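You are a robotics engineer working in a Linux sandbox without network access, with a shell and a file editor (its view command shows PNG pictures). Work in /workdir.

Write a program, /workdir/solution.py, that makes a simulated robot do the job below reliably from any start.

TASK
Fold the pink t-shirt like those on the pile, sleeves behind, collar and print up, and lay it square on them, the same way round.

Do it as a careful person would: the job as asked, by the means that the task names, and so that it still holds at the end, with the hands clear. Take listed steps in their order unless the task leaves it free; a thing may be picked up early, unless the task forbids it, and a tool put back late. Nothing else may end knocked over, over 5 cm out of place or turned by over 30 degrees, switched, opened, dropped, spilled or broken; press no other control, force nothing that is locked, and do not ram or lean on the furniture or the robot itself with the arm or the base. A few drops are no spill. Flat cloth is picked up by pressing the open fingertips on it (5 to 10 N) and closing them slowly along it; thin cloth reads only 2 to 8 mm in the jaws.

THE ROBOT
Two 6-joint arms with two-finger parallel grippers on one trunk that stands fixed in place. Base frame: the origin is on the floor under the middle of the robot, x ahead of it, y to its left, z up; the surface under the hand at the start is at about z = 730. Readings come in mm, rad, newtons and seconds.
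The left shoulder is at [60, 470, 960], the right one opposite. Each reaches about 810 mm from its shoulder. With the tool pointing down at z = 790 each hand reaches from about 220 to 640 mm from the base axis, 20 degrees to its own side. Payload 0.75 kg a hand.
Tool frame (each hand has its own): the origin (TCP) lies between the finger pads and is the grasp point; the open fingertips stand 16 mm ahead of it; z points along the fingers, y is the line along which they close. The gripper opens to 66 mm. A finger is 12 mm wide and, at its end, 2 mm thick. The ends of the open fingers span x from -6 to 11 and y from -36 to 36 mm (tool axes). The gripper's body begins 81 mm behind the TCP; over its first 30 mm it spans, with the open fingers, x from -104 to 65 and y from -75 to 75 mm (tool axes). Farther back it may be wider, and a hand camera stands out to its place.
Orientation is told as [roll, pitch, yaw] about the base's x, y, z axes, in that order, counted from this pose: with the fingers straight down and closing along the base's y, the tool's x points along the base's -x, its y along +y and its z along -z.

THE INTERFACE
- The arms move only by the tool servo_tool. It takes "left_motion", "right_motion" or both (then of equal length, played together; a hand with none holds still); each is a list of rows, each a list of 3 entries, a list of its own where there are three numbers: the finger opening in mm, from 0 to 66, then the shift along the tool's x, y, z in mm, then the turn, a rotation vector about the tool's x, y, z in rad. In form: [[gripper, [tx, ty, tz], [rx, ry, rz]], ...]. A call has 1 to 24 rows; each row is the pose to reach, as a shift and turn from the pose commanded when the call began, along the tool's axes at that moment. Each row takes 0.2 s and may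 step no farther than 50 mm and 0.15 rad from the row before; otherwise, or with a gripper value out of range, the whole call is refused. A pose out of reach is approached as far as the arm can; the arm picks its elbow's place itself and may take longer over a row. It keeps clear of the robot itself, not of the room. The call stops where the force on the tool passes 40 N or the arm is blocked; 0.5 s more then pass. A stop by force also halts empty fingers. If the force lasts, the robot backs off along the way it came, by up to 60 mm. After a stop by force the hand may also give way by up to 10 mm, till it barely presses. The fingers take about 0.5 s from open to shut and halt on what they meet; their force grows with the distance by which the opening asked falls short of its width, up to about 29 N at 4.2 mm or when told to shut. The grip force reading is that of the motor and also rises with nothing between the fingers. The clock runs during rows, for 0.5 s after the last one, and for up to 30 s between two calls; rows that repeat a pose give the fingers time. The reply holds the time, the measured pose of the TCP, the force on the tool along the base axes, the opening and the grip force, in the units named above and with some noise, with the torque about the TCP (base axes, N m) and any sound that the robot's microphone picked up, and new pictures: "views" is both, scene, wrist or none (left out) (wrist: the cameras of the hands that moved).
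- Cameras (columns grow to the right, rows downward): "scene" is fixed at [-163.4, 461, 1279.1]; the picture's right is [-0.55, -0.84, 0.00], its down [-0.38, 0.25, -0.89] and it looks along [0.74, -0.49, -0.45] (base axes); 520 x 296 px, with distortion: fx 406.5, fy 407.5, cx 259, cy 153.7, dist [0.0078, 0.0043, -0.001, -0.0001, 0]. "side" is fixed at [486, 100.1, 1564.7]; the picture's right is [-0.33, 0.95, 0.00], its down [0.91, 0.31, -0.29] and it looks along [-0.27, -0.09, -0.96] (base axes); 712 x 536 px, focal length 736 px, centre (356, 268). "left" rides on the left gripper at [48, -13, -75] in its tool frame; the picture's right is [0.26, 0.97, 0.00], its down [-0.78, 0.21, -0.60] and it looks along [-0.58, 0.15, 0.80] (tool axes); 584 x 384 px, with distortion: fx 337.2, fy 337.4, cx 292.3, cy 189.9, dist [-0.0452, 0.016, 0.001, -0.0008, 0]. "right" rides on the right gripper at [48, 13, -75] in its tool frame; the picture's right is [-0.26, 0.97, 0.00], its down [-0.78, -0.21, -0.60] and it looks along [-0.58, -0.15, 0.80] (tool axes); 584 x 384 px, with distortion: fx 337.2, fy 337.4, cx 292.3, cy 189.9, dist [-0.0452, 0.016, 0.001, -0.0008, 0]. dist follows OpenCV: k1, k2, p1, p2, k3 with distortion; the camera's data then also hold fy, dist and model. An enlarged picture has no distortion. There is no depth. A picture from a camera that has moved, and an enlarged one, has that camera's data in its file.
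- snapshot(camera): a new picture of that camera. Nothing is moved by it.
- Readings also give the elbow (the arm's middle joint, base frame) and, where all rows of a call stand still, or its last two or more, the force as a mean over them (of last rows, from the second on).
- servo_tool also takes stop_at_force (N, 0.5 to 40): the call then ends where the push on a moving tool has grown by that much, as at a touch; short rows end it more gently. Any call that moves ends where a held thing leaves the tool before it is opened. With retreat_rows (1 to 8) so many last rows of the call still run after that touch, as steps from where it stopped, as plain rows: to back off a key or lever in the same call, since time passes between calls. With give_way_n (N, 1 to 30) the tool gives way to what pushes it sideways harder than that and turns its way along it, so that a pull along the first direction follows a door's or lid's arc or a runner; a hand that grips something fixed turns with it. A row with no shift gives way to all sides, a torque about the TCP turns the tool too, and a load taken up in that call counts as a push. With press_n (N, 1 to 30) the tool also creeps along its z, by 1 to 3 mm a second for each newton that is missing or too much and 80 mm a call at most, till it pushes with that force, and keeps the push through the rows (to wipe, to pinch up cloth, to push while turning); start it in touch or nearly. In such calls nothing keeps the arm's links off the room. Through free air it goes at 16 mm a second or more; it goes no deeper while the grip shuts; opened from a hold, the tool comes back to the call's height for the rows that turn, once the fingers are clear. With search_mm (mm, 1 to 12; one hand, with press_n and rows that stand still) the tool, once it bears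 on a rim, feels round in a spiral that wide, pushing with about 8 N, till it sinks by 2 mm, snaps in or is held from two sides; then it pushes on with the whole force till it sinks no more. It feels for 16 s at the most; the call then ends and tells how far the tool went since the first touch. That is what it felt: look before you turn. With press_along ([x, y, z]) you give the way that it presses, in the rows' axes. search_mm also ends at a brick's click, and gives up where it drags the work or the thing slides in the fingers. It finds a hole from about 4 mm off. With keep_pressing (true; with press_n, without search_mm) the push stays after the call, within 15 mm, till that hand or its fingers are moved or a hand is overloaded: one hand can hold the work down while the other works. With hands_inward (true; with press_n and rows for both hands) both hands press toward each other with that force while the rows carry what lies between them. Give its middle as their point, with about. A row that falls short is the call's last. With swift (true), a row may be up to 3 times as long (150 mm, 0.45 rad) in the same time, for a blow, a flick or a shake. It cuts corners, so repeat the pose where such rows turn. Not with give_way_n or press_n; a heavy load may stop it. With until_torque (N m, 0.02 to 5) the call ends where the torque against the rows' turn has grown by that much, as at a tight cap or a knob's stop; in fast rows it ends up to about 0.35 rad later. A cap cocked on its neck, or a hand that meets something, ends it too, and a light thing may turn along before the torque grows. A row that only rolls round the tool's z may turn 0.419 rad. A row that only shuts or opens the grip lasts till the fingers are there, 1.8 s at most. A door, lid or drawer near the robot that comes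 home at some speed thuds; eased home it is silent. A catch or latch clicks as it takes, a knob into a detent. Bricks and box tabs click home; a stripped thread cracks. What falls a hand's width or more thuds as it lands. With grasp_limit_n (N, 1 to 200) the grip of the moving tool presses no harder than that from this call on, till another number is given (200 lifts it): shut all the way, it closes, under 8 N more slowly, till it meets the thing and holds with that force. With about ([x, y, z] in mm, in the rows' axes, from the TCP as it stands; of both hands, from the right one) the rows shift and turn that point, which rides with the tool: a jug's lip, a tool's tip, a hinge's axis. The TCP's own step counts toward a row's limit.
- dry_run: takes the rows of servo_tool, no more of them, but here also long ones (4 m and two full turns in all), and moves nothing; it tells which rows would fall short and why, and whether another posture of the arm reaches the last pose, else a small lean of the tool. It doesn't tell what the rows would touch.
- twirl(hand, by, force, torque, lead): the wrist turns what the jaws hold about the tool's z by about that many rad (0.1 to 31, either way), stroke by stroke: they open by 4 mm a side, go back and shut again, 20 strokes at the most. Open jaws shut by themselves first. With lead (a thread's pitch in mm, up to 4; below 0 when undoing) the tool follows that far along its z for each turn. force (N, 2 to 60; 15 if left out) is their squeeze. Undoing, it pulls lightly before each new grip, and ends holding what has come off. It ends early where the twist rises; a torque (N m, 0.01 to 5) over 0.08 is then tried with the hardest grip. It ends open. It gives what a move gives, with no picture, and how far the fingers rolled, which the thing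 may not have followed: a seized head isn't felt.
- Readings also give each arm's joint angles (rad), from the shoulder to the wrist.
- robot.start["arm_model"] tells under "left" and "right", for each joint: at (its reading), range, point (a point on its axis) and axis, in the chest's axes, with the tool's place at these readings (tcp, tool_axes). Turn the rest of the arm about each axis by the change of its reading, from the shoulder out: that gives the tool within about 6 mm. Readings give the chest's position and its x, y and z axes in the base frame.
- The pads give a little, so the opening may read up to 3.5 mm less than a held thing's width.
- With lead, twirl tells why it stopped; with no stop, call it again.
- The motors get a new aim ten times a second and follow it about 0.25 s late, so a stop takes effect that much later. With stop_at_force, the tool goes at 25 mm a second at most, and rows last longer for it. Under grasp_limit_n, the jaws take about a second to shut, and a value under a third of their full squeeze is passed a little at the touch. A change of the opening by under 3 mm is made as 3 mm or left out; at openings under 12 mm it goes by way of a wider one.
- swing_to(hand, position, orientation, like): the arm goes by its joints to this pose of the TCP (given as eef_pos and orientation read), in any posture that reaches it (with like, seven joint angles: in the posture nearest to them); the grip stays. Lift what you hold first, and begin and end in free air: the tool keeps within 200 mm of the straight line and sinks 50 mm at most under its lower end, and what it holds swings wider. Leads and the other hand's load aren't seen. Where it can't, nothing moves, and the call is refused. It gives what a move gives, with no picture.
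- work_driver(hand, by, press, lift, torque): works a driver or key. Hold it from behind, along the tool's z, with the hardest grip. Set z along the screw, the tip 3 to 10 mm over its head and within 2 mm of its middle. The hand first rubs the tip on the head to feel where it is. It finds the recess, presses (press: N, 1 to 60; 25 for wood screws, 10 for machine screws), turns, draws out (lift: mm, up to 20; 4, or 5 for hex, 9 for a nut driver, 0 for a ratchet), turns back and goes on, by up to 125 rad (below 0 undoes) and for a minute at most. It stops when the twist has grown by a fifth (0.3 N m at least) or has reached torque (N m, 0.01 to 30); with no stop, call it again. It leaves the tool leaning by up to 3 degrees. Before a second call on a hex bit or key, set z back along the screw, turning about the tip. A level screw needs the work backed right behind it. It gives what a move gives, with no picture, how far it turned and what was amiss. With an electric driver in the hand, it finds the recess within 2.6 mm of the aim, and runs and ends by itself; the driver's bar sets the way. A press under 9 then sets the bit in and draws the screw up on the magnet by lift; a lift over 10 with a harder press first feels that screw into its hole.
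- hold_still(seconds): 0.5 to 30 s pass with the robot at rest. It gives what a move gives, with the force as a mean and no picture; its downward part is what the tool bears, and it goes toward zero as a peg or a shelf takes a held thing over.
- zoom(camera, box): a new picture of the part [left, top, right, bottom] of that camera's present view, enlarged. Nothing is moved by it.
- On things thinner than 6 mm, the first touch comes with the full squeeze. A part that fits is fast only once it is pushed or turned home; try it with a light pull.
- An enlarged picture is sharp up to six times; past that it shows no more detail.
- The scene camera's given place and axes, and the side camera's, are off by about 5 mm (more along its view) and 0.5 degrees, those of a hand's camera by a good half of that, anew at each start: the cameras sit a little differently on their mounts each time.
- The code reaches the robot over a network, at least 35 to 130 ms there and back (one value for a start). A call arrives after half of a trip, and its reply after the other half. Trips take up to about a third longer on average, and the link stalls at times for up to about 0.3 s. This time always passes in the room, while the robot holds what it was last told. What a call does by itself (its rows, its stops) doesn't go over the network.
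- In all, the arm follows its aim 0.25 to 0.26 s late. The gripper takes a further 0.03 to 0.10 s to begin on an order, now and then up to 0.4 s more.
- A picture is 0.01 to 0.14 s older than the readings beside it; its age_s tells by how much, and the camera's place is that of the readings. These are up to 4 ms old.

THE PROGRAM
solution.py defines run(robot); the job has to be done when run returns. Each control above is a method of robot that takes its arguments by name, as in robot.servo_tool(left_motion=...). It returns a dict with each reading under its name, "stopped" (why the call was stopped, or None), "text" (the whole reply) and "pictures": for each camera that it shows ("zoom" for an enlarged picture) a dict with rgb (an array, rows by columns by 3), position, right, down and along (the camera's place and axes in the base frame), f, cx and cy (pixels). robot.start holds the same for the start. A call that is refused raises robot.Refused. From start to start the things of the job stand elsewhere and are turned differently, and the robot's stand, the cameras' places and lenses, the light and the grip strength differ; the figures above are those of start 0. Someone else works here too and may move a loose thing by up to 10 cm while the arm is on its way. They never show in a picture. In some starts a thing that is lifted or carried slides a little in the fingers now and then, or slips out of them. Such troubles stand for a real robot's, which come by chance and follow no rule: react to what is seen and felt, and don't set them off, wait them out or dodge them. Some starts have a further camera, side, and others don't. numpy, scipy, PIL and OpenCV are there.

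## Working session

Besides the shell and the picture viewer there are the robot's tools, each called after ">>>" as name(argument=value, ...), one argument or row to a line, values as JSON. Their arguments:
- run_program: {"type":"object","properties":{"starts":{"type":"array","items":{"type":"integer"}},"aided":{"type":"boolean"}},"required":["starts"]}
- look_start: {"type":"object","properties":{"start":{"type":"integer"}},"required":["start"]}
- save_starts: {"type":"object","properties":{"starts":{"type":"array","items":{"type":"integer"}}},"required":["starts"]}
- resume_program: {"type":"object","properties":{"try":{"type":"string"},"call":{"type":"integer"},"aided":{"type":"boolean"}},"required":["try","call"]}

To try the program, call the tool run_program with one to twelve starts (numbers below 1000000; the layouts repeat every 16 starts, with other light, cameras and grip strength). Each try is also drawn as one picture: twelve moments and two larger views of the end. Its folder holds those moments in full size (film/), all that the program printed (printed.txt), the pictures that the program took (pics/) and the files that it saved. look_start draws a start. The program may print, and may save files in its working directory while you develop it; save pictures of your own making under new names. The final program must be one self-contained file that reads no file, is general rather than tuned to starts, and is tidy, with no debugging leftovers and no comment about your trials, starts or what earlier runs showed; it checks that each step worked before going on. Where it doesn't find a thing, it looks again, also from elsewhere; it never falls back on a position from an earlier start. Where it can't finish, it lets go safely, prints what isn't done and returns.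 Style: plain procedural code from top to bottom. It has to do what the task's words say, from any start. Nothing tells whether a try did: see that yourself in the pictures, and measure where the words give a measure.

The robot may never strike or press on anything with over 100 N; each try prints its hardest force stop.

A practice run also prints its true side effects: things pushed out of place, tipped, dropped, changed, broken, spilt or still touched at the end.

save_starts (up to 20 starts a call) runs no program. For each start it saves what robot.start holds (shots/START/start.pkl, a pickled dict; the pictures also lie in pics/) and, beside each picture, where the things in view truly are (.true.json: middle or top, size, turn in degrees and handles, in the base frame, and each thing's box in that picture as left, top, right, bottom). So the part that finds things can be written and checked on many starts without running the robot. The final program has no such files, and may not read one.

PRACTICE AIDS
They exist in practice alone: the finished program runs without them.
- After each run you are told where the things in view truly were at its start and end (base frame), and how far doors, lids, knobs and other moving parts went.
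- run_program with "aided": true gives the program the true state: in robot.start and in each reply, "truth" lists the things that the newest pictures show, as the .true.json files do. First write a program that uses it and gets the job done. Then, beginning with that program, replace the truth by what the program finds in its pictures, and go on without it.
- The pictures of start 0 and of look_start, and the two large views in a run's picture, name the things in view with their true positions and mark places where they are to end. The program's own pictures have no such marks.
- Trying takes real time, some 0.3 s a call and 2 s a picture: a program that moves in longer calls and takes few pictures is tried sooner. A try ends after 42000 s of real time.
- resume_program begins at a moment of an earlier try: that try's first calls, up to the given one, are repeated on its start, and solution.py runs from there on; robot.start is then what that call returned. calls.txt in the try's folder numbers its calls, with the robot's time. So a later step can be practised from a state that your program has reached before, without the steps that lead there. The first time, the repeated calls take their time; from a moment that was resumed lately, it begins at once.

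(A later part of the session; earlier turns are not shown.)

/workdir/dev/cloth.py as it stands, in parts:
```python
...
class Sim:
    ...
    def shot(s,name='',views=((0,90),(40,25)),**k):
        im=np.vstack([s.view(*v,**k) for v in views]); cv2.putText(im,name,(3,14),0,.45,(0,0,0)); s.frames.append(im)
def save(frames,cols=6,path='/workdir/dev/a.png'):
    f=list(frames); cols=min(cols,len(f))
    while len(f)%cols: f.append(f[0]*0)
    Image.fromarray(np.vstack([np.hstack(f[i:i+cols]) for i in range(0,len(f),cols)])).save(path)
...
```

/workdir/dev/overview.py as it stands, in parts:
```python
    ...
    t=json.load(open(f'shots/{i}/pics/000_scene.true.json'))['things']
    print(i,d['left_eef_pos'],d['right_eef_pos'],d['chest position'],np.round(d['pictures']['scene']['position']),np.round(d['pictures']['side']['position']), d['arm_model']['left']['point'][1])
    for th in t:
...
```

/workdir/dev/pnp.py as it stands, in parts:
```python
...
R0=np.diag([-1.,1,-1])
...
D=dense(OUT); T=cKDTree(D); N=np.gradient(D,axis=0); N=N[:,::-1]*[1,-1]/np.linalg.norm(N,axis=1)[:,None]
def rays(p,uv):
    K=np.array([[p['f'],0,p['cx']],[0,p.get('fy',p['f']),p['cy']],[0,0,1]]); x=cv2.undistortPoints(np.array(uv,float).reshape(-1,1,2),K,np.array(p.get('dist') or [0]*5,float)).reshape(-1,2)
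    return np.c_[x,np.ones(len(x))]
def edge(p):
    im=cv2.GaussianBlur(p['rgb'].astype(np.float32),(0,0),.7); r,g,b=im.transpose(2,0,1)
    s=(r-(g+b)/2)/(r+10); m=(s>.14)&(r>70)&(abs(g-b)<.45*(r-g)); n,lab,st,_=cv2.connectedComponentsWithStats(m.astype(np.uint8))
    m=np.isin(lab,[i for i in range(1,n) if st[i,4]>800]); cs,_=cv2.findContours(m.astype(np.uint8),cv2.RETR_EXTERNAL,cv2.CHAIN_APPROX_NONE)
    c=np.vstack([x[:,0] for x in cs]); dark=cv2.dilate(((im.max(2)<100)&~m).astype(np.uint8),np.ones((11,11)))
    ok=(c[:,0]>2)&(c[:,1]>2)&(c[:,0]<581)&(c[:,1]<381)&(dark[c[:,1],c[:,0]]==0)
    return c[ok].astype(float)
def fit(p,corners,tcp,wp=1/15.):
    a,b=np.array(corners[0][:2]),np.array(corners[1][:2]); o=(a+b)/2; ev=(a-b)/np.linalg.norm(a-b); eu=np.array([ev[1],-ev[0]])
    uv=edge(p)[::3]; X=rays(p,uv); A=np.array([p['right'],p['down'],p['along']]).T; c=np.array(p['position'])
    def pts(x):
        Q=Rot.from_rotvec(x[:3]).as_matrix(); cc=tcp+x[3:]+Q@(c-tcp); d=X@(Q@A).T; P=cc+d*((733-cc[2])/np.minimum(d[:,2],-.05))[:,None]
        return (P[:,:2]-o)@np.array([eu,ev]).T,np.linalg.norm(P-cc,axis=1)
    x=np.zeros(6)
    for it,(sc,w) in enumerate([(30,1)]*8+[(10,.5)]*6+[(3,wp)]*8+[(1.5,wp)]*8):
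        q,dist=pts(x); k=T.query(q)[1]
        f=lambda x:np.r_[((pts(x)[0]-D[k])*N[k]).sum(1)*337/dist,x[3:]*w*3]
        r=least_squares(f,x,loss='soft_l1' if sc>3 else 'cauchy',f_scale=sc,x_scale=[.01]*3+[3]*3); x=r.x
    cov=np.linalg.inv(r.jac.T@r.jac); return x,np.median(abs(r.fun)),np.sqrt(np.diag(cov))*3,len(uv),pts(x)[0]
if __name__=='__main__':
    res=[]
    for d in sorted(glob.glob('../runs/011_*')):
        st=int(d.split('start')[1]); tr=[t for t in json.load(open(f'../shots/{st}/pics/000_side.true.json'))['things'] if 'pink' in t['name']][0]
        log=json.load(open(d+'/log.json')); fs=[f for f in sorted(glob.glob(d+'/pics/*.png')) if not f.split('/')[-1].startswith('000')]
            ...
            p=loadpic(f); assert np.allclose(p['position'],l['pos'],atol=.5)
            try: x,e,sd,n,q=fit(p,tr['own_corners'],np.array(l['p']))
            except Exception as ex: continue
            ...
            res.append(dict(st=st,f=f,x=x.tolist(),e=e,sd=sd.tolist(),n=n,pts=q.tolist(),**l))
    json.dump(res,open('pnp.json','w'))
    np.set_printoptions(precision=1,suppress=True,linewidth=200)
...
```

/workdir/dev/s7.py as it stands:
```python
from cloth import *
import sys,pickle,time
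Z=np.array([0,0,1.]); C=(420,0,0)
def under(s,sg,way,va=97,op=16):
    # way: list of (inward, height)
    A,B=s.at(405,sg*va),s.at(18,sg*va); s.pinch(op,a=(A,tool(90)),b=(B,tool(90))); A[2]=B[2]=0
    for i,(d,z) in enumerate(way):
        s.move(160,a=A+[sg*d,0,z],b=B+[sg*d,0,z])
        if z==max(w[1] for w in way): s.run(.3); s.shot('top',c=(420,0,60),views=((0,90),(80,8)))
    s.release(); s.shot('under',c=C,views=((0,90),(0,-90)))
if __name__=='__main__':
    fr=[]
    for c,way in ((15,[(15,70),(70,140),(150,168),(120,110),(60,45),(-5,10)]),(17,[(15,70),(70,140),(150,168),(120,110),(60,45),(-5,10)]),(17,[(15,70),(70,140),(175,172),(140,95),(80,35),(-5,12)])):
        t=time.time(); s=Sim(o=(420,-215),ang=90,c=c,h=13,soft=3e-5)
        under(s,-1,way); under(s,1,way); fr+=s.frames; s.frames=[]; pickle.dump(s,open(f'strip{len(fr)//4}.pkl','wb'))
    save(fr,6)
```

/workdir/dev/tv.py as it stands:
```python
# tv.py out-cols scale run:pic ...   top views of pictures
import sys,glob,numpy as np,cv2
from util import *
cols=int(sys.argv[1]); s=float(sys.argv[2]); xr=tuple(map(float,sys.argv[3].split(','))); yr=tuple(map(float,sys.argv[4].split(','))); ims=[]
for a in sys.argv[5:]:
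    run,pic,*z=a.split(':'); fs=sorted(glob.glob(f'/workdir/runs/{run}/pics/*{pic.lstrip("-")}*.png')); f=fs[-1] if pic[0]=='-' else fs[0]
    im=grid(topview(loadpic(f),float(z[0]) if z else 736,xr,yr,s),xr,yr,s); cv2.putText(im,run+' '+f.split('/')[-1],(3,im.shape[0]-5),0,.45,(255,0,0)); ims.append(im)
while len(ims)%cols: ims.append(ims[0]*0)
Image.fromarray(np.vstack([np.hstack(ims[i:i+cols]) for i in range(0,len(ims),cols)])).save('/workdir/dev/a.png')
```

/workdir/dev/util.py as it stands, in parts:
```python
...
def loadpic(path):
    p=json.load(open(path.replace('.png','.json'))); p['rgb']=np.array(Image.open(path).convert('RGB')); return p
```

```bash
cd /workdir/dev; cat > cal.py <<'EOF'
from pnp import *
np.set_printoptions(precision=1,suppress=True,linewidth=200)
def chain(model,q,chest=np.array([0,0,960.])):
    Rm=np.eye(3); t=np.zeros(3); ax=[]; pt=[]
    for a,p,at,qq in zip(model['axis'],model['point'],model['at'],q):
        if not np.any(a): continue
        a=Rm@np.array(a); p=Rm@np.array(p)+t; ax.append(a); pt.append(p+chest)
        Q=Rot.from_rotvec(a/np.linalg.norm(a)*(qq-at)).as_matrix(); Rm=Q@Rm; t=Q@(t-p)+p
    return np.array(ax),np.array(pt),Rm@np.array(model['tcp'])+t+chest
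res=json.load(open('pnp.json'))
def data(st,h):
    out=[]; m=shot(st)['arm_model'][h]
    tr=[t for t in json.load(open(f'../shots/{st}/pics/000_side.true.json'))['things'] if 'pink' in t['name']][0]
    a,b=np.array(tr['own_corners'][0][:2]),np.array(tr['own_corners'][1][:2]); o=(a+b)/2; ev=(a-b)/np.linalg.norm(a-b); eu=np.array([ev[1],-ev[0]])
    for r in res:
        if r['st']==st and r['h']==h and r['e']<.9 and np.degrees(r['sd'][:3]).max()<2:
            p=loadpic(r['f']); X=rays(p,edge(p)[::3]); q=np.array(r['pts']); d,k=T.query(q); ok=d<4
            ax,pt,tcp=chain(m,r['q']); R=Rot.from_euler('xyz',r['o']).as_matrix()@R0
            out.append(dict(d=X[ok]@np.array([p['right'],p['down'],p['along']]),c=np.array(p['position']),tcp=np.array(r['p']),R=R,ax=ax,pt=pt,P=o+D[k[ok]]@np.array([eu,ev]),N=N[k[ok]]@np.array([eu,ev]),x=np.array(r['x']),q=r['q'],fk=tcp))
    return out
def resid(v,w,t,mw,mt):
    Q=Rot.from_rotvec(w).as_matrix(); cc=v['tcp']+t+Q@(v['c']+v['R']@mt-v['tcp']); d=v['d']@(Q@Rot.from_rotvec(v['R']@mw).as_matrix()).T
    P=cc+d*((733-cc[2])/d[:,2])[:,None]; return ((P[:,:2]-v['P'])*v['N']).sum(1)
def m1(v,x): return x[:3]*.06,x[3:6]*8
def m2(v,x): dq=x[:6]*.05; return dq@v['ax'],dq@np.cross(v['ax'],v['tcp']-v['pt'])
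def m3(v,x): a,b=m1(v,x),m2(v,x[6:]); return a[0]+b[0],a[1]+b[1]
def m4(v,x): a,b=m2(v,x[3:]); return a,b+x[:3]*30
def m5(v,x): a,b=m2(v,x[3:]); return a,x[:3]*8
def m6(v,x): a,b=m2(v,x[3:]); return a,b+v['R']@x[:3]*30
if __name__=='__main__':
  for st in(0,4,6,7,9,12):
    for h in('left','right'):
        V=data(st,h); line=f'{st} {h} n{len(V)} fk{np.mean([np.linalg.norm(v["fk"]-v["tcp"]) for v in V]):.1f} own %.1f'%np.sqrt(np.mean(np.concatenate([resid(v,v['x'][:3],v['x'][3:],np.zeros(3),np.zeros(3)) for v in V])**2)); ex=''
        for name,m,n in(('m1',m1,6),('m2',m2,6),('m3',m3,12),('m4',m4,9),('m5',m5,9),('m6',m6,9)):
            f=lambda x:np.r_[np.concatenate([resid(v,*m(v,x[6:]),x[:3]*.005,x[3:6]*3) for v in V])/5,x]
            r=least_squares(f,np.zeros(n+6)); line+=f' | {name} {np.sqrt(np.mean(r.fun[:-n-6]**2))*5:.1f}'
            if name=='m2': ex+=f'\n     dq {np.degrees(r.x[6:]*.05)} mount {r.x[:6]}'
            if name=='m4': ex+=f'  || m4 t {r.x[6:9]*30} dq {np.degrees(r.x[9:]*.05)} mount {r.x[:6]}'
        print(line,ex)
EOF
python cal.py
```

```text
0 left n4 fk0.5 own 0.8 | m1 3.2 | m2 1.1 | m3 0.9 | m4 1.1 | m5 1.6 | m6 1.0 
     dq [ 1.3  1.2 -1.3 -3.7 -0.2  1.8] mount [-0.4 -0.7 -0.  -0.1 -0.4 -1.6]  || m4 t [-1.7 -4.8  2.5] dq [ 1.1  1.1 -1.  -3.9 -0.3  1.6] mount [-0.2 -0.6 -0.   0.1  0.1 -0.9]
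0 right n7 fk0.5 own 1.0 | m1 4.9 | m2 1.6 | m3 1.2 | m4 1.2 | m5 1.6 | m6 1.5 
     dq [-0.1  0.1 -0.2  1.8 -2.3 -0.6] mount [ 0.2 -1.   0.1  2.3 -1.1 -1.5]  || m4 t [-7.1 -5.3  3.8] dq [-0.2  0.4 -0.3  1.8 -2.8 -0.6] mount [ 0.6  0.   0.1  0.8 -1.1 -0.2]
4 left n3 fk0.5 own 0.9 | m1 1.2 | m2 1.0 | m3 0.9 | m4 1.0 | m5 1.0 | m6 1.0 
     dq [-0.9 -0.7  0.8  1.3 -1.   1.9] mount [-0.7  0.1 -0.1 -0.8  0.6  0.1]  || m4 t [-5.2 -6.4 -2.4] dq [-1.8 -0.3 -0.7  1.1  0.2  1.4] mount [-0.5 -0.1 -0.1 -0.5  0.4  0.6]
4 right n8 fk0.5 own 1.1 | m1 1.4 | m2 1.3 | m3 1.3 | m4 1.3 | m5 1.3 | m6 1.3 
     dq [-0.2 -0.   0.1  0.1 -0.2  2.5] mount [ 0.2 -1.   0.   0.3  0.7 -0.1]  || m4 t [ 1.  -2.6  2.7] dq [-0.1 -0.   0.3  0.2 -0.5  2.5] mount [ 0.4 -0.8 -0.  -0.1  1.1  0.6]
6 left n5 fk0.4 own 0.7 | m1 1.3 | m2 1.1 | m3 0.9 | m4 0.9 | m5 0.9 | m6 1.1 
     dq [ 0.5  1.4 -1.5 -1.2 -0.2 -3.3] mount [ 0.5  0.1  0.1 -0.4  0.5 -0.3]  || m4 t [ 8.1 -2.1 -3.4] dq [ 0.6 -0.4  0.4 -1.1 -0.5 -3.3] mount [ 0.2  0.4  0.1 -0.5  0.2 -0.2]
6 right n8 fk0.5 own 0.9 | m1 3.7 | m2 1.1 | m3 0.9 | m4 1.0 | m5 1.3 | m6 1.1 
     dq [ 1.2  0.1 -0.1 -3.7  0.9  1.1] mount [-0.2  1.8 -0.1 -0.6  0.2 -0.1]  || m4 t [ 6.7  0.3 -3.1] dq [ 1.6  0.1 -0.3 -3.8  1.3  1.4] mount [-0.1  0.8 -0.   0.4  0.8 -0.9]
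7 left n6 fk0.5 own 0.8 | m1 2.7 | m2 1.5 | m3 1.0 | m4 1.0 | m5 1.4 | m6 1.5 
     dq [-0.6  0.5 -0.9  0.6  2.5 -6. ] mount [ 2.   0.3  0.1  0.9  1.4 -1.5]  || m4 t [13.   3.5  4.8] dq [-0.1  0.1  0.4  1.3  2.2 -5.7] mount [ 0.3  0.4  0.2  0.7 -0.  -1.2]
7 right n6 fk0.4 own 1.0 | m1 4.1 | m2 1.1 | m3 1.0 | m4 1.1 | m5 1.3 | m6 1.1 
     dq [ 1.2 -0.4  0.5 -4.3 -0.7  1.8] mount [ 0.3  1.4  0.1  0.6 -0.4 -3.1]  || m4 t [-0.8 -4.7 11.9] dq [ 1.4  0.4  0.4 -4.2 -1.2  1.9] mount [ 0.6  1.2  0.1  0.8 -0.  -0.9]
9 left n5 fk0.5 own 0.9 | m1 1.7 | m2 1.1 | m3 1.0 | m4 1.1 | m5 1.0 | m6 1.1 
     dq [-0.5  0.1 -0.5  1.2  0.3 -0.1] mount [-0.8 -0.6 -0.1 -0.1  0.9  1.1]  || m4 t [2.  3.7 2.1] dq [ 0.   0.4 -0.3  1.1 -0.1  0.4] mount [-0.7 -0.9 -0.1 -0.1  0.4  1. ]
9 right n6 fk0.3 own 1.0 | m1 4.4 | m2 1.5 | m3 1.0 | m4 1.0 | m5 1.4 | m6 1.5 
     dq [ 0.6  0.2 -0.3 -3.6  2.6  0.1] mount [-0.   1.8 -0.  -1.6 -2.1  0.2]  || m4 t [13.  -0.7 -3.9] dq [ 1.4  0.2 -0.5 -3.7  3.2  0.8] mount [ 1.   0.1  0.  -0.  -0.3 -0.6]
12 left n5 fk0.5 own 0.8 | m1 2.5 | m2 1.2 | m3 1.0 | m4 1.1 | m5 1.8 | m6 1.2 
     dq [-0.9  0.3 -0.9  2.1  1.  -3.7] mount [ 0.1  0.   0.1  0.7 -0.7 -0.3]  || m4 t [ 3.4  3.2 -0.4] dq [-0.5  0.3 -1.   2.2  1.1 -3.4] mount [ 0.3 -0.3  0.2  1.  -0.9 -0.3]
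12 right n7 fk0.3 own 1.0 | m1 2.5 | m2 1.3 | m3 1.1 | m4 1.2 | m5 1.7 | m6 1.3 
     dq [-1.2  0.2 -0.3  4.5 -1.9  1.4] mount [ 0.3 -2.7  0.   2.8  0.7 -1.7]  || m4 t [-7.2 -3.8  3. ] dq [-1.5  0.2 -0.2  4.7 -2.5  1.1] mount [-0.1 -0.8  0.1  1.1 -0.1 -0.9]
```

```bash
cd /workdir/dev; ls ../runs | grep 010; ls ../runs/010_start3/pics | grep png | tr '\n' ' '; cat ../runs/010_start3/printed.txt | cut -c1-200
```

```text
010_start11
010_start12
010_start13
010_start14
010_start15
010_start2
010_start3
010_start4
010_start5
010_start6
010_start8
010_start9
000_left.png 000_right.png 000_scene.png 000_side.png 008_side.png 017_scene.png 018_right.png 022_side.png 031_scene.png 032_right.png 036_side.png 039_left.png 040_right.png 041_scene.png 049_scene.png 050_side.png 052_scene.png 058_scene.png 059_side.png 061_scene.png 062_side.png 063_right.png 070_right.png 071_scene.png 072_side.png V (125, 150, 25, 0)
  T [[232,-204,732],[562,-219,732],[667,105,732],[164,141,732],[422,212,732]] 738 1.0
shut t17 l[333, 183, 733] w3.8/24 r[313, -189, 733] w3.2/30
down t22 l[320, 173, 755] w3.8/24 r[319, -206, 753] w3.2/30
  T [[346,-218,733],[545,-226,732],[646,118,732],[420,122,731],[395,208,732]] 752 0.79
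shut t32 l[488, 175, 732] w2.9/33 r[472, -201, 733] w3.5/33
down t38 l[482, 175, 747] w2.9/33 r[465, -203, 747] w3.2/33
  T [[343,-217,732],[436,-221,731],[379,127,736],[432,114,731],[402,209,735]] 758 0.56
shut t51 l[332, -13, 739] w6.4/27 r[477, -7, 736] w6.4/25
laid t62 l[360, 51, 752] w6.1/26 r[316, -91, 754] w5.8/23
  T [[513,-22,744],[467,-121,741],[474,-64,739],[477,-41,746],[525,-63,732]] 775 0.31
towed t74 l[297, 397, 951] w24.1/0 r[331, -483, 790] w5.8/22
  T [[342,-273,747],[392,-360,742],[363,-324,758],[354,-316,746],[382,-288,732]] 806 0.26
```

```bash
cd /workdir/dev; A=""; for s in 3 4 14 15 12 9; do f=($(ls ../runs/010_start$s/pics/*side.png | xargs -n1 basename | sed 's/.png//')); A="$A 010_start$s:${f[3]}:745 010_start$s:${f[5]}:750"; done; python tv.py 4 1.1 200,620 -260,260 $A
```

```text
(no output)
```

View /workdir/dev/a.png

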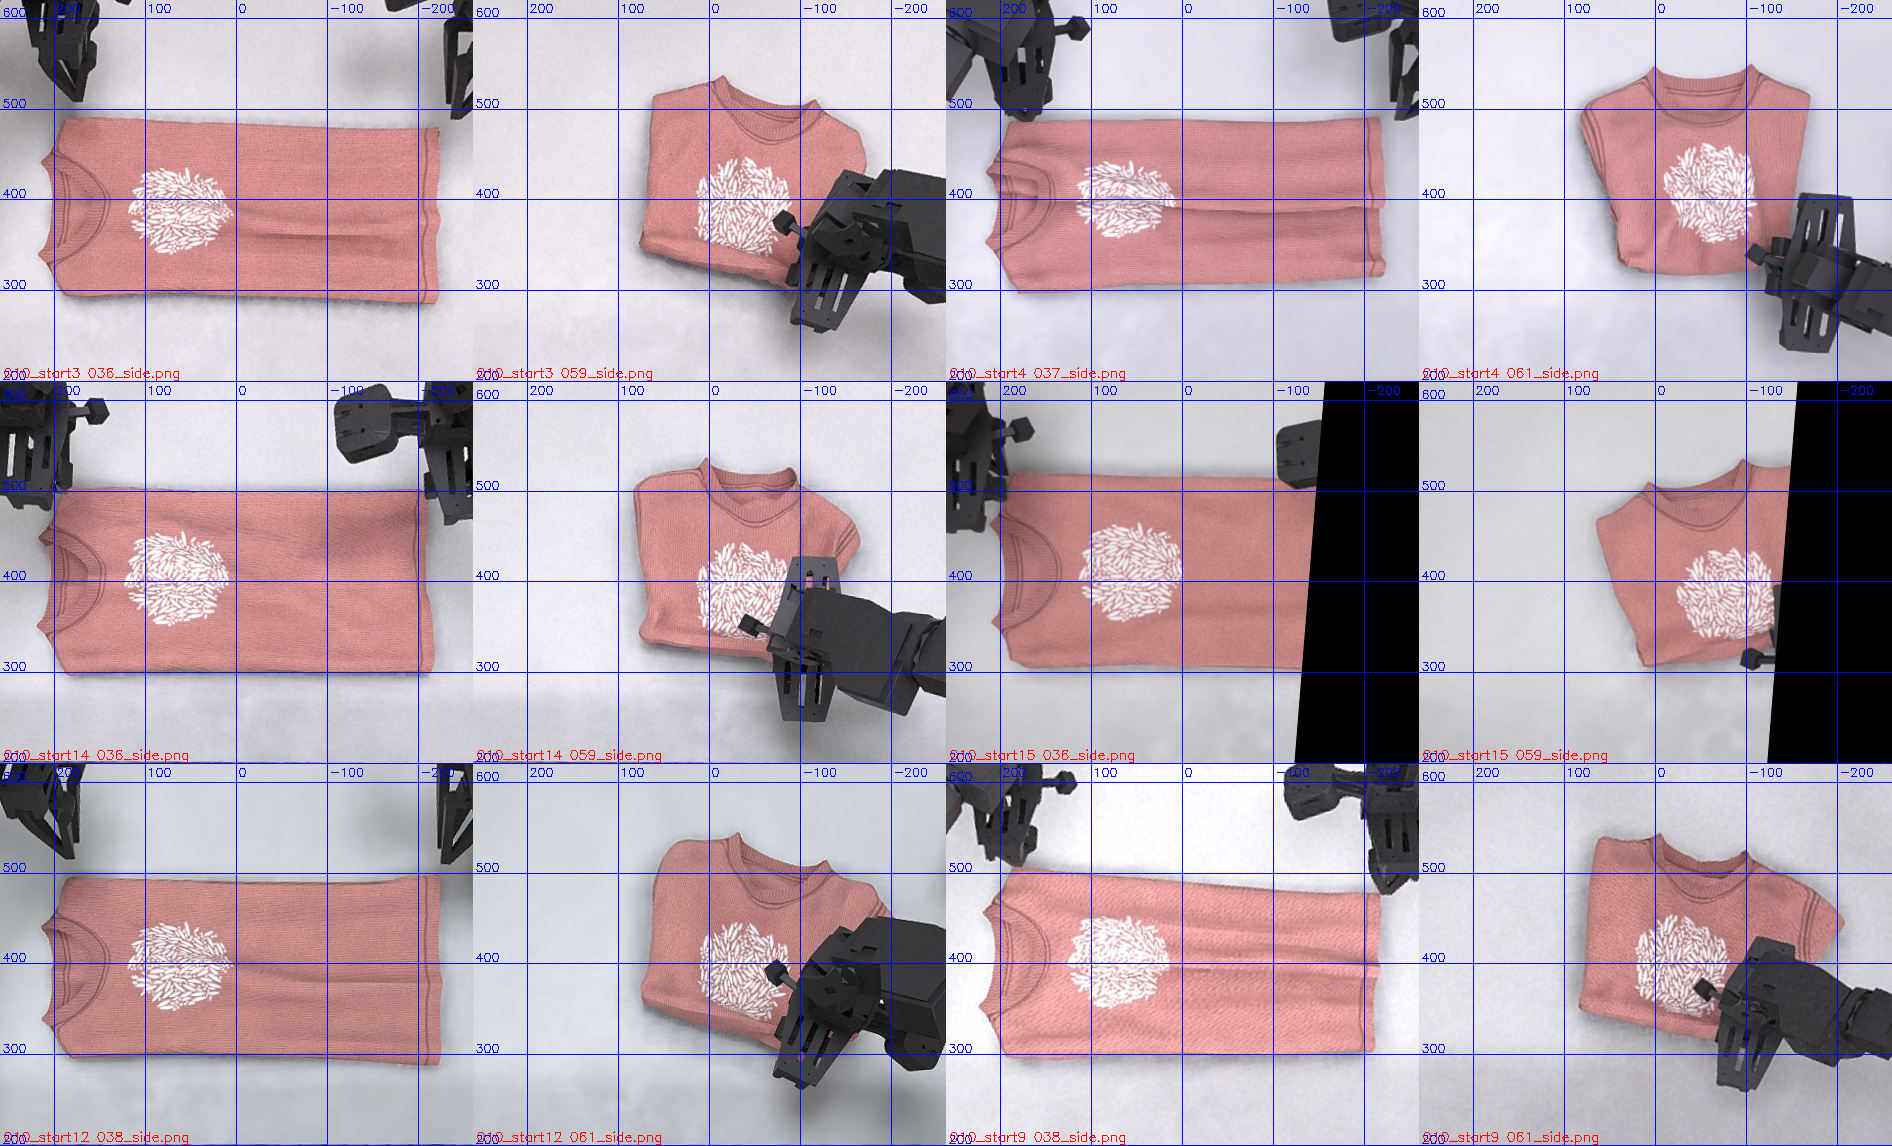

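```bash
cd /workdir/dev; cat cloth.py; cat jit.py | head -60; cat s10.py; nproc; python - <<'EOF'
from PIL import Image
import glob,numpy as np,cv2
ims=[]
for s in (3,4,14,15,12,9,2,6):
    fs=sorted(glob.glob(f'/workdir/runs/010_start{s}/pics/*scene.png'))
    for f in fs[4:6]:
        im=np.array(Image.open(f).convert('RGB')); im=cv2.resize(im,(480,273)); cv2.putText(im,f[14:],(3,14),0,.45,(255,255,0)); ims.append(im)
Image.fromarray(np.vstack([np.hstack(ims[i:i+4]) for i in range(0,16,4)])).save('/workdir/dev/a.png')
EOF
```

```text
import numpy as np, cv2, copy
from scipy.spatial import Delaunay, cKDTree
from scipy.spatial.transform import Rotation as Rot
from PIL import Image
from jit import jit
HALF=[(0,166.5),(262,167),(249,204),(340,258),(409,141),(438,68),(449,55),(437,28),(434,0)]
OUT=np.array(HALF+[(u,-v) for u,v in HALF[-2::-1]],float)
R0=np.diag([-1.,1.,-1.])
def tool(yaw=0,tilt=0,roll=0):
    return Rot.from_euler('ZYX',[yaw,-tilt,roll],degrees=True).as_matrix()@R0
def mesh(h,seed):
    rs=np.random.RandomState(seed); P=[]
    for a,b in zip(OUT,np.roll(OUT,-1,0)):
        n=max(1,round(np.linalg.norm(b-a)/h)); P+=[a+(b-a)*k/n for k in range(n)]
    nb=len(P); con=OUT.astype(np.float32); ins=lambda p:cv2.pointPolygonTest(con,(float(p[0]),float(p[1])),True)
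    for i,u in enumerate(np.arange(0,460,h*.866)):
        for v in np.arange(-20,21)*h+(i%2)*h/2:
            p=np.array([u,v])+rs.randn(2)*h*.08
            if ins(p)>h*.55: P.append(p)
    P=np.array(P); T=Delaunay(P).simplices
    a,b=P[T[:,1]]-P[T[:,0]],P[T[:,2]]-P[T[:,0]]; A=(a[:,0]*b[:,1]-a[:,1]*b[:,0])/2
    k=np.array([ins(P[t].mean(0))>.5 for t in T])&(abs(A)>1); T,A=T[k],A[k]; T[A<0]=T[A<0][:,::-1]
    return P,T.astype(np.int64),abs(A)
@jit
def substeps(ns:'i',dt:'f',n:'i',X:'V',Xp:'V',Vv:'V',W:'F',K:'V',ne:'i',E:'I',EL:'F',EA:'F',nh:'i',H:'I',HK:'F',HD:'F',nc:'i',CC:'I',CS:'F',ng:'i',GI:'I',GB:'F',G0:'V',G1:'V',nq:'i',Q0:'V',Q1:'V',QR:'F',damp:'f',th:'f',mu:'f',muc:'f',mup:'f'):
    ez=K[0]; pc=K[1]; pu=K[2]; pv=K[3]; ph=K[4]; tb=K[5]
    for s in range(ns):
        fr=(s+1.0)/ns
        for i in range(n):
            Xp[i]=X[i]; X[i]+=(Vv[i]*(1.0-damp*dt)-ez*(9810.0*dt))*dt
        for h in range(nh):
            a=H[4*h]; b=H[4*h+1]; c=H[4*h+2]; d=H[4*h+3]
            ka=HK[4*h]; kb=HK[4*h+1]; kc=HK[4*h+2]; kd=HK[4*h+3]
            q=(X[a]*ka+X[b]*kb+X[c]*kc+X[d]*kd)*HD[h]
            X[a]-=q*(ka*W[a]); X[b]-=q*(kb*W[b]); X[c]-=q*(kc*W[c]); X[d]-=q*(kd*W[d])
        for e in range(ne):
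            a=E[2*e]; b=E[2*e+1]; q=X[a]-X[b]; l=sqrt(dot(q,q))+1e-9
            q=q*((l-EL[e])*EA[e]/l); X[a]-=q*W[a]; X[b]+=q*W[b]
        for k in range(nc):
            p=CC[4*k]; a=CC[4*k+1]; b=CC[4*k+2]; c=CC[4*k+3]
            xa=X[a]; e1=X[b]-xa; e2=X[c]-xa; r=X[p]-xa; N=cross(e1,e2); n2=dot(N,N)+1e-9; dn=dot(r,N)*CS[k]
            if dn>0.0 and dn*dn>th*th*n2: continue
            b1=dot(cross(r,e2),N)/n2; b2=dot(cross(e1,r),N)/n2; b0=1.0-b1-b2
            if b1<-0.08 or b2<-0.08 or b0<-0.08:
                if dn<0.0: CS[k]=-CS[k]
                continue
            l=1.0/sqrt(n2); N=N*(l*CS[k]); pen=min(th-dn*l,0.25)
            rel=X[p]-Xp[p]-(xa-Xp[a])*b0-(X[b]-Xp[b])*b1-(X[c]-Xp[c])*b2
            rel=rel-N*dot(rel,N); l=sqrt(dot(rel,rel))+1e-12
            q=(N*pen-rel*min(1.0,muc*pen/l))/(W[p]+W[a]*b0*b0+W[b]*b1*b1+W[c]*b2*b2)
            X[p]+=q*W[p]; X[a]-=q*(W[a]*b0); X[b]-=q*(W[b]*b1); X[c]-=q*(W[c]*b2)
        for k in range(nq):
            xa=Q0[k]+(Q1[k]-Q0[k])*fr; rr=QR[k]
            for i in range(n):
                r=X[i]-xa; l=dot(r,r)
                if l<rr*rr:
                    l=sqrt(l)+1e-9; X[i]+=r*(min(rr-l,0.5)/l)
        for g in range(ng):
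            a=GI[3*g]; b=GI[3*g+1]; c=GI[3*g+2]; b0=GB[3*g]; b1=GB[3*g+1]; b2=GB[3*g+2]
            q=(G0[g]+(G1[g]-G0[g])*fr-X[a]*b0-X[b]*b1-X[c]*b2)/(b0*b0+b1*b1+b2*b2)
            X[a]+=q*b0; X[b]+=q*b1; X[c]+=q*b2
        for i in range(n):
            xa=X[i]; pen=th*0.5-cz(xa); N=ez; m=mu
            if cx(xa)<cx(tb) or cx(xa)>cy(tb) or pen>6.0: pen=-1.0
            r=xa-pc; du=dot(r,pu); dv=dot(r,pv)
            if abs(du)<cx(ph)+16.0 and abs(dv)<cy(ph)+16.0 and cz(xa)<cz(ph)+16.0:
                r=pu*(du-max(min(du,cx(ph)),-cx(ph)))+pv*(dv-max(min(dv,cy(ph)),-cy(ph)))+ez*max(cz(xa)-cz(ph),0.0)
                l=sqrt(dot(r,r))+1e-9
                if 14.0-l>pen:
                    pen=14.0-l; N=r/l; m=mup
            if pen>0.0:
                rel=xa-Xp[i]; rel=rel-N*dot(rel,N); l=sqrt(dot(rel,rel))+1e-12
                xa=xa+N*pen-rel*min(1.0,m*pen/l); X[i]=xa
            Vv[i]=(xa-Xp[i])/dt
    return 0
@jit
def cands(m:'i',I:'I',J:'I',X:'V',T:'I',U:'V',CC:'I',CS:'F',rad:'f',near:'f'):
    o=0
    for k in range(m):
        p=I[k]; t=J[k]; a=T[3*t]; b=T[3*t+1]; c=T[3*t+2]
        if p==a or p==b or p==c: continue
        r=U[p]-(U[a]+U[b]+U[c])/3.0
        if dot(r,r)<near*near: continue
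        xa=X[a]; e1=X[b]-xa; e2=X[c]-xa; r=X[p]-xa; N=cross(e1,e2); n2=dot(N,N)+1e-9; dn=dot(r,N)
        if dn*dn>rad*rad*n2: continue
        b1=dot(cross(r,e2),N)/n2; b2=dot(cross(e1,r),N)/n2
        if b1<-0.4 or b2<-0.4 or b1+b2>1.4: continue
        CC[4*o]=p; CC[4*o+1]=a; CC[4*o+2]=b; CC[4*o+3]=c; CS[o]=1.0
        if dn<0.0: CS[o]=-1.0
        o+=1
    return o
@jit
def raster(nt:'i',T:'I',P:'V',A:'V',w:'i',h:'i',Z:'F',O:'V',ID:'I'):
    for t in range(nt):
        a=P[T[3*t]]; b=P[T[3*t+1]]; c=P[T[3*t+2]]; lo=min(min(a,b),c); hi=max(max(a,b),c)
        e1=b-a; e2=c-a; d=cx(e1)*cy(e2)-cy(e1)*cx(e2)
        if abs(d)<1e-6: continue
        for y in range(int(max(cy(lo),0.0)),int(min(cy(hi)+1.0,h))):
            for x in range(int(max(cx(lo),0.0)),int(min(cx(hi)+1.0,w))):
                px=x-cx(a); py=y-cy(a); b1=(px*cy(e2)-py*cx(e2))/d; b2=(cx(e1)*py-cy(e1)*px)/d
                if b1<0.0 or b2<0.0 or b1+b2>1.0: continue
                z=cz(a+e1*b1+e2*b2); k=y*w+x
                if z<Z[k]:
                    Z[k]=z; O[k]=A[T[3*t]]*(1.0-b1-b2)+A[T[3*t+1]]*b1+A[T[3*t+2]]*b2; ID[k]=t
    return 0
def v4(a):
    a=np.atleast_2d(np.asarray(a,float)); o=np.zeros((len(a),4)); o[:,:a.shape[1]]=a; return o
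class Sim:
    """z=0 is the table"""
    def __init__(s,o=(220,0),ang=0,h=14,c=16,mu=.5,muc=.5,mup=.7,th=3.,soft=1e-5,damp=4,seed=0,dt=5e-4,table=(-1e4,1e4)):
        s.__dict__.update(locals()); del s.__dict__['s']
        U,T,A=mesh(h,seed); s.U,s.T=U,T; n=s.n=len(U); M=np.zeros(n); np.add.at(M,T,A[:,None]/3); s.M=M; s.W=1/M
        ed={}
        for t,tr in enumerate(T):
            for k in range(3): ed.setdefault(tuple(sorted((tr[k],tr[(k+1)%3]))),[]).append((tr[(k+2)%3],t))
        rs=np.random.RandomState(1); keys=list(ed); rs.shuffle(keys)
        s.E=np.array(keys,np.int64); s.EL=np.linalg.norm(U[s.E[:,0]]-U[s.E[:,1]],axis=1)
        s.EA=1/(s.W[s.E].sum(1)+soft*1e-4/dt**2)
        def cot(a,b): return a@b/abs(a[0]*b[1]-a[1]*b[0])
        H,HK,HS=[],[],[]
        for a,b in keys:
            if len(ed[a,b])==2:
                (p,t0),(q,t1)=ed[a,b]; e=U[b]-U[a]
                c1,c2,c3,c4=cot(e,U[p]-U[a]),cot(e,U[q]-U[a]),cot(-e,U[p]-U[b]),cot(-e,U[q]-U[b])
                H.append((a,b,p,q)); HK.append((c3+c4,c1+c2,-c1-c3,-c2-c4)); HS.append(c**3*9810/(A[t0]+A[t1]))
        s.H=np.array(H,np.int64); s.HK=np.array(HK); s.HD=1/((s.HK**2*s.W[s.H]).sum(1)+1/(np.array(HS)*dt*dt))
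        a=np.radians(ang); s.X=v4(np.c_[U@np.array([[np.cos(a),np.sin(a)],[-np.sin(a),np.cos(a)]])+o,np.full(n,th/2)])
        s.V=np.zeros((n,4)); s.U4=v4(U); s.hand={}; s.t=0; s.pile=None; s.frames=[]
    def copy(s): f=s.frames; s.frames=[]; c=copy.deepcopy(s); s.frames=f; return c
    def targets(s):
        G=[];Q=[];QR=[]
        for h in s.hand.values():
            for side,dx,dz in h['loc']: G.append(h['p']+h['R']@[dx,side*(h['g']/2+1.5+dz),0])
            for side in(-1,1):
                for back,r in((22,7),(34,10),(50,13),(70,16)): Q.append(h['p']+h['R']@[0,side*(h['g']/2+r),-back]); QR.append(r+2.)
        return v4(G) if G else np.zeros((1,4)),v4(Q) if Q else np.zeros((1,4)),np.array(QR or[0.])
    def run(s,T,goals={}):
        k=max(1,round(T/.01)); st={h:dict(s.hand[h]) for h in goals}
        w={h:Rot.from_matrix(st[h]['R'].T@goals[h][1]).as_rotvec() for h in goals}
        K=v4([[0,0,1],[1e5,0,0],[1,0,0],[0,1,0],[1,1,1],[*s.table,0]])
        if s.pile is not None:
            a=np.radians(s.pile[2]); K[1,:2]=s.pile[:2]; K[2,:2]=np.cos(a),np.sin(a); K[3,:2]=-np.sin(a),np.cos(a); K[4,:3]=100,78,29
        GI=np.array(sum([h['tri'] for h in s.hand.values()],[]) or[[0,0,0]],np.int64); GB=np.array(sum([h['bar'] for h in s.hand.values()],[]) or[[0.,0,0]])
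        ng=sum(len(h['tri']) for h in s.hand.values()); Xp=s.X.copy(); G0,Q0,QR=s.targets()
        for i in range(k):
            f=(i+1)/k
            for h,(p,R,g) in goals.items():
                s.hand[h].update(p=st[h]['p']+(p-st[h]['p'])*f,R=st[h]['R']@Rot.from_rotvec(w[h]*f).as_matrix(),g=st[h]['g']+(g-st[h]['g'])*f)
            G1,Q1,QR=s.targets()
            m=cKDTree(s.X[:,:3]).sparse_distance_matrix(cKDTree(s.X[s.T,:3].mean(1)),s.h*1.05,output_type='ndarray')
            CC=np.empty((len(m)+1,4),np.int64); CS=np.empty(len(m)+1)
            nc=cands(len(m),np.ascontiguousarray(m['i']),np.ascontiguousarray(m['j']),s.X,s.T,s.U4,CC,CS,s.th+6,s.h*1.0)
            substeps(round(.01/s.dt),s.dt,s.n,s.X,Xp,s.V,s.W,K,len(s.E),s.E,s.EL,s.EA,len(s.H),s.H,s.HK,s.HD,nc,CC,CS,ng,GI,GB,G0,G1,len(Q1) if s.hand else 0,Q0,Q1,QR,s.damp,s.th,s.mu,s.muc,s.mup)
            G0,Q0=G1,Q1
        s.t+=T
    def under(s,xy):
        a,b,c=(s.X[s.T[:,k],:3] for k in range(3)); e1,e2,r=b-a,c-a,np.asarray(xy)[:2]-a[:,:2]
        d=e1[:,0]*e2[:,1]-e1[:,1]*e2[:,0]+1e-9; b1=(r[:,0]*e2[:,1]-r[:,1]*e2[:,0])/d; b2=(e1[:,0]*r[:,1]-e1[:,1]*r[:,0])/d
        k=np.where((b1>=0)&(b2>=0)&(b1+b2<=1))[0]; z=a[k,2]+b1[k]*e1[k,2]+b2[k]*e2[k,2]
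        return [(k[i],[1-b1[k[i]]-b2[k[i]],b1[k[i]],b2[k[i]]],z[i]) for i in np.argsort(-z)]
    def at(s,u,v):
        X=s.X; s.X=s.U4; r=s.under((u,v)); s.X=X
        if not r: return X[np.argmin(((s.U-(u,v))**2).sum(1)),:3].copy()
        return np.array(r[0][1])@X[s.T[r[0][0]],:3]
    def pinch(s,opening=24,layers=9,z=0,**hands):
        for n,(xy,R) in hands.items():
            p=np.array([xy[0],xy[1],z+4.]); h=dict(p=p,R=R,g=float(opening),loc=[],tri=[],bar=[])
            for side in(-1,1):
                for dx in(-4,4):
                    L=s.under(p+R@[dx,side*(opening/2+1.5),0])
                    for i,(t,b,zz) in enumerate(L[:layers]):
                        h['loc'].append((side,dx,(min(len(L),layers)-1-i)*s.th*.8)); h['tri'].append(list(s.T[t])); h['bar'].append(b)
            s.hand[n]=h; d=np.linalg.norm(s.X[:,:2]-p[:2],axis=1); s.X[:,2]+=1.2*np.exp(-(d/(opening*.45))**2)
        s.run(.1); s.run(.6,{n:(s.hand[n]['p']+[0,0,3],s.hand[n]['R'],0.) for n in hands})
    def move(s,speed=150,**goals):
        G={};T=.05
        for n,g in goals.items():
            h=s.hand[n]; p,R=(g if isinstance(g,tuple) else (g,h['R'])); G[n]=(np.array(p,float),R,h['g'])
            T=max(T,np.linalg.norm(G[n][0]-h['p'])/speed,Rot.from_matrix(h['R'].T@R).magnitude()/.7)
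        s.run(T,G)
    def by(s,d,speed=150): s.move(speed,**{n:h['p']+d for n,h in s.hand.items()})
    def release(s,*names):
        for n in names or list(s.hand): del s.hand[n]
        s.run(.6)
    def view(s,az=0,el=90,c=None,size=320,span=640):
        c=np.array(c if c is not None else (s.X[:,:3].min(0)+s.X[:,:3].max(0))/2); a,e=np.radians(az),np.radians(el)
        al=np.array([np.cos(a)*np.cos(e),np.sin(a)*np.cos(e),-np.sin(e)]); ri=np.array([np.sin(a),-np.cos(a),0]); dn=np.cross(al,ri)
        pr=lambda P:np.stack([(P-c)@ri*size/span+size/2,(P-c)@dn*size/span+size/2,(P-c)@al],-1)
        Z=np.full(size*size,1e9); O=np.zeros((size*size,4)); ID=np.full(size*size,-1,np.int64); P=v4(pr(s.X[:,:3]))
        raster(len(s.T),s.T,P,s.U4,size,size,Z,O,ID)
        N=np.cross(s.X[s.T[:,1],:3]-s.X[s.T[:,0],:3],s.X[s.T[:,2],:3]-s.X[s.T[:,0],:3]); N/=np.linalg.norm(N,axis=1)[:,None]+1e-9
        front=(N@al<0)[ID]; li=-al+.6*ri-.4*dn; li/=np.linalg.norm(li); sh=(.35+.7*abs(N@li))[ID]; u,v=O[:,0],O[:,1]
        col=np.where(front[:,None],[235,140,130],[130,150,235]).astype(float)
        col[front&((u-290)**2+v*v<54**2)]=250; col[front&(((u-445)/72)**2+(v/58)**2<1)]*=.75; col[abs(v)>167]*=[.85,1.15,.6]; col[u<13]*=.8
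        col[(abs(abs(v)-92)<1)|(abs(u-224)<1)]*=.75
        im=np.full((size,size,3),225,np.uint8)
        for k in np.arange(-1000,1001,100):
            for A,B in(([k,-1000,0],[k,1000,0]),([-1000,k,0],[1000,k,0])): cv2.line(im,*[tuple(int(q) for q in pr(np.array(p))[:2]) for p in(A,B)],(200,200,200),1)
        if s.pile is not None:
            a=np.radians(s.pile[2]); q=np.array([[114,92],[114,-92],[-114,-92],[-114,92]])@np.array([[np.cos(a),np.sin(a)],[-np.sin(a),np.cos(a)]])+s.pile[:2]
            for z,cl in((0,(200,170,60)),(21,(200,170,60)),(42,(110,190,160))): cv2.fillPoly(im,[pr(np.c_[q,np.full(4,z)])[:,:2].astype(np.int32)],cl)
        im=im.reshape(-1,3); im[ID>=0]=np.clip(col*sh[:,None],0,255)[ID>=0]; im=im.reshape(size,size,3)
        Zi=np.minimum(Z.reshape(size,size),1e4); im[(abs(np.diff(Zi,axis=0,prepend=Zi[:1]))+abs(np.diff(Zi,axis=1,prepend=Zi[:,:1])))>4*span/size]//=2
        for h in s.hand.values(): cv2.line(im,*[tuple(int(q) for q in pr(p)[:2]) for p in(h['p'],h['p']-60*h['R'][:,2])],(0,0,0),2)
        return im
    def shot(s,name='',views=((0,90),(40,25)),**k):
        im=np.vstack([s.view(*v,**k) for v in views]); cv2.putText(im,name,(3,14),0,.45,(0,0,0)); s.frames.append(im)
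def save(frames,cols=6,path='/workdir/dev/a.png'):
    f=list(frames); cols=min(cols,len(f))
    while len(f)%cols: f.append(f[0]*0)
    Image.fromarray(np.vstack([np.hstack(f[i:i+cols]) for i in range(0,len(f),cols)])).save(path)
def press(s,opening=24,layers=9,**hands):
    for n,(xy,R) in hands.items():
        p=np.array([xy[0],xy[1],s.th/2]); h=dict(p=p,R=R,g=float(opening),loc=[],tri=[],bar=[])
        for side in(-1,1):
            for dx in(-4,4):
                for t,b,zz in s.under(p+R@[dx,side*(opening/2+1.5),0])[:layers]:
                    h['loc'].append((side,dx,0)); h['tri'].append(list(s.T[t])); h['bar'].append(b)
        s.hand[n]=h
def rigid(s,c,ang,d=(0,0),n=6,speed=150):
    for k in range(n):
        Q=Rot.from_euler('z',ang/n,degrees=True).as_matrix(); cc=np.r_[c,0]+np.r_[d,0]*k/n
        s.move(speed,**{q:(cc+Q@(h['p']-cc)+np.r_[d,0]/n,Q@h['R']) for q,h in s.hand.items()})
"""Tiny Python-subset -> x86-64 AVX2 compiler. Reals are 4-lane doubles (scalars are broadcast)."""
import ast, inspect, struct, mmap, ctypes, textwrap, numpy as np
IR=[0,1,2,6,7,8,9,10,11]  # rax rcx rdx rsi rdi r8-r11
class C:
    def __init__(s,fn):
        s.b=bytearray(); s.var={}; s.top=0; s.lab={}; s.fix=[]; s.nl=0; s.loops=[]
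        f=ast.parse(textwrap.dedent(inspect.getsource(fn))).body[0]
        s.args=[(a.arg,a.annotation.value) for a in f.args.args]
        s.e(0x55,0x48,0x89,0xe5,0x48,0x81,0xec); s.i32(16384); s.e(0x48,0x83,0xe4,0xe0)
        for k,(n,t) in enumerate(s.args):
            s.new(n,t)
            if t=='f': s.vex(0x19,0,0,('m',7,None,0,8*k),mm=2); s.vex(0x11,0,0,s.slot(n))
            else: s.op(0x8b,0,('m',7,None,0,8*k)); s.op(0x89,0,s.slot(n))
        s.end=s.L(); s.block(f.body); s.put(s.end); s.e(0xc5,0xf8,0x77,0xc9,0xc3)
        for p,l in s.fix: s.b[p:p+4]=struct.pack('<i',s.lab[l]-p-4)
        assert s.top<16000
        s.m=mmap.mmap(-1,len(s.b)+64,prot=7); s.m.write(bytes(s.b))
        s.f=ctypes.CFUNCTYPE(ctypes.c_int64,ctypes.c_void_p)(ctypes.addressof(ctypes.c_char.from_buffer(s.m)))
    def __call__(s,*a):
        buf=np.zeros(len(a),np.int64); assert len(a)==len(s.args)
        for k,((n,t),v) in enumerate(zip(s.args,a)):
            if t=='f': buf.view(np.float64)[k]=v
            elif t=='i': buf[k]=v
            else:
                assert v.flags.c_contiguous and v.dtype==(np.int64 if t=='I' else np.float64),n
                buf[k]=v.ctypes.data
        return s.f(buf.ctypes.data)
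    def e(s,*b): s.b+=bytes(b)
    def i32(s,v): s.b+=struct.pack('<i',v)
    def new(s,n,t): s.var[n]=(t,s.top); s.top+=32
    def slot(s,n): return ('m',4,None,0,s.var[n][1])
    def L(s): s.nl+=1; return s.nl
    def put(s,l): s.lab[l]=len(s.b)
    def j(s,cc,l):
        s.e(0xe9) if cc is None else s.e(0x0f,0x80+cc)
        s.fix.append((len(s.b),l)); s.i32(0)
    def xb(s,rm): return (0,rm>>3) if isinstance(rm,int) else ((rm[2] or 0)>>3,rm[1]>>3)
    def modrm(s,r,rm):
        if isinstance(rm,int): s.e(0xc0|(r&7)<<3|rm&7)
        else: s.e(0x84|(r&7)<<3,rm[3]<<6|((4 if rm[2] is None else rm[2])&7)<<3|rm[1]&7); s.i32(rm[4])
    def op(s,o,r,rm):
        x,b=s.xb(rm); s.e(0x48|(r>>3)<<2|x<<1|b); s.e(*(o if isinstance(o,tuple) else (o,))); s.modrm(r,rm)
    def vex(s,o,r,v,rm,mm=1,pp=1,l=1,w=0,imm=None):
        x,b=s.xb(rm); s.e(0xc4,(1-(r>>3))<<7|(1-x)<<6|(1-b)<<5|mm,w<<7|(15-v)<<3|l<<2|pp,o); s.modrm(r,rm)
        if imm is not None: s.e(imm)
    def ty(s,n):
        if isinstance(n,ast.Constant): return 'i' if isinstance(n.value,int) else 'f'
        if isinstance(n,ast.Name): return s.var[n.id][0]
        if isinstance(n,ast.Subscript): return 'i' if s.var[n.value.id][0]=='I' else 'f'
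        if isinstance(n,ast.UnaryOp): return s.ty(n.operand)
        if isinstance(n,ast.BinOp): return 'i' if s.ty(n.left)==s.ty(n.right)=='i' and not isinstance(n.op,ast.Div) else 'f'
        if isinstance(n,ast.Call): return 'i' if n.func.id=='int' else 'f'
    def addr(s,n,i,f):
        t=s.var[n.value.id][0]; s.iexp(n.slice,i,f)
        if t=='V': s.op(0xc1,4,IR[i]); s.e(2)
        s.op(0x8b,IR[i+1],s.slot(n.value.id)); return t,('m',IR[i+1],IR[i],3,0)
    def iexp(s,n,i,f):
        r=IR[i]; assert s.ty(n)=='i',ast.dump(n)
        if isinstance(n,ast.Constant): s.op(0xc7,0,r); s.i32(n.value)
        elif isinstance(n,ast.Name): s.op(0x8b,r,s.slot(n.id))
from cloth import *
import sys,pickle,time
from s7 import under
Z=np.array([0,0,1.])
V=dict(views=((0,90),(50,20)),span=480)
def E(a): a=np.radians(a); return np.array([np.cos(a),np.sin(a),0])
def strip(c,seed=0,**k):
    s=Sim(o=(420,-215),ang=90,c=c,h=13,soft=3e-5,seed=seed,**k); way=[(15,70),(70,140),(150,168),(120,110),(60,45),(-5,10)]
    under(s,-1,way,va=95); under(s,1,way,va=95); s.frames=[]; return s
def half(s,psi,v=72):
    A,B=s.at(214,v),s.at(214,-v); s.pinch(16,a=(A,tool(0)),b=(B,tool(0))); m=(A+B)/2*[1,1,0]
    def put(c,a,z): s.move(150,a=(c+v*E(a+90)+Z*z,tool(a-90)),b=(c-v*E(a+90)+Z*z,tool(a-90)))
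    put(m,90,120); put(m,90,245); c=np.array([440,0,0.]); put(c+125*E(psi),psi,245)
    for d,z in((110,205),(50,125),(-30,55),(-105,22)): put(c+d*E(psi),psi,z)
    s.release('a'); s.shot('half',**V)
def tow(s,pile,psi,z=75,L=180,v=72,bulge=0):
    s.pile=pile; be=np.degrees(np.arctan2(v,105)); yaw=pile[2]
    Hf=np.r_[pile[:2],0]-100*E(yaw)-v*E(yaw+90); Wf=Hf+L*E(yaw+be); H0=s.hand['b']['p']*[1,1,0]; W0=H0+L*E(psi+be)
    th=np.degrees(np.arctan2(*(W0-Wf)[1::-1])); s.move(120,b=H0+Z*z)
    def put(W,a,z=z): s.move(120,b=(W-L*E(a)+Z*z,tool(a-be-90)))
    put(W0,th); put(Wf+130*E(th),th); s.shot('tow',**V); put(Wf,th); s.shot('tow',**V)
    for a in np.linspace(th,yaw+be,6)[1:]: put(Wf,a)
    put(Wf,a,60); s.release(); s.shot('laid',**V)
if __name__=='__main__':
    fr=[]
    for c in (15,18):
        s0=strip(c); half(s0,55); fr+=s0.frames; s0.frames=[]; pickle.dump(s0,open(f'held{c}.pkl','wb'))
        for pile in ((440,-446,-20),(422,-545,30)):
            s=s0.copy(); tow(s,pile,55); fr+=s.frames
    save(fr,7)
2Traceback (most recent call last):
  File "<stdin>", line 8, in <module>
    return _nx.concatenate(arrs, 0, dtype=dtype, casting=casting)
           ~~~~~~~~~~~~~~~^^^^^^^^^^^^^^^^^^^^^^^^^^^^^^^^^^^^^^^
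ValueError: all the input array dimensions except for the concatenation axis must match exactly, but along dimension 1, the array at index 0 has size 1920 and the array at index 3 has size 960
```

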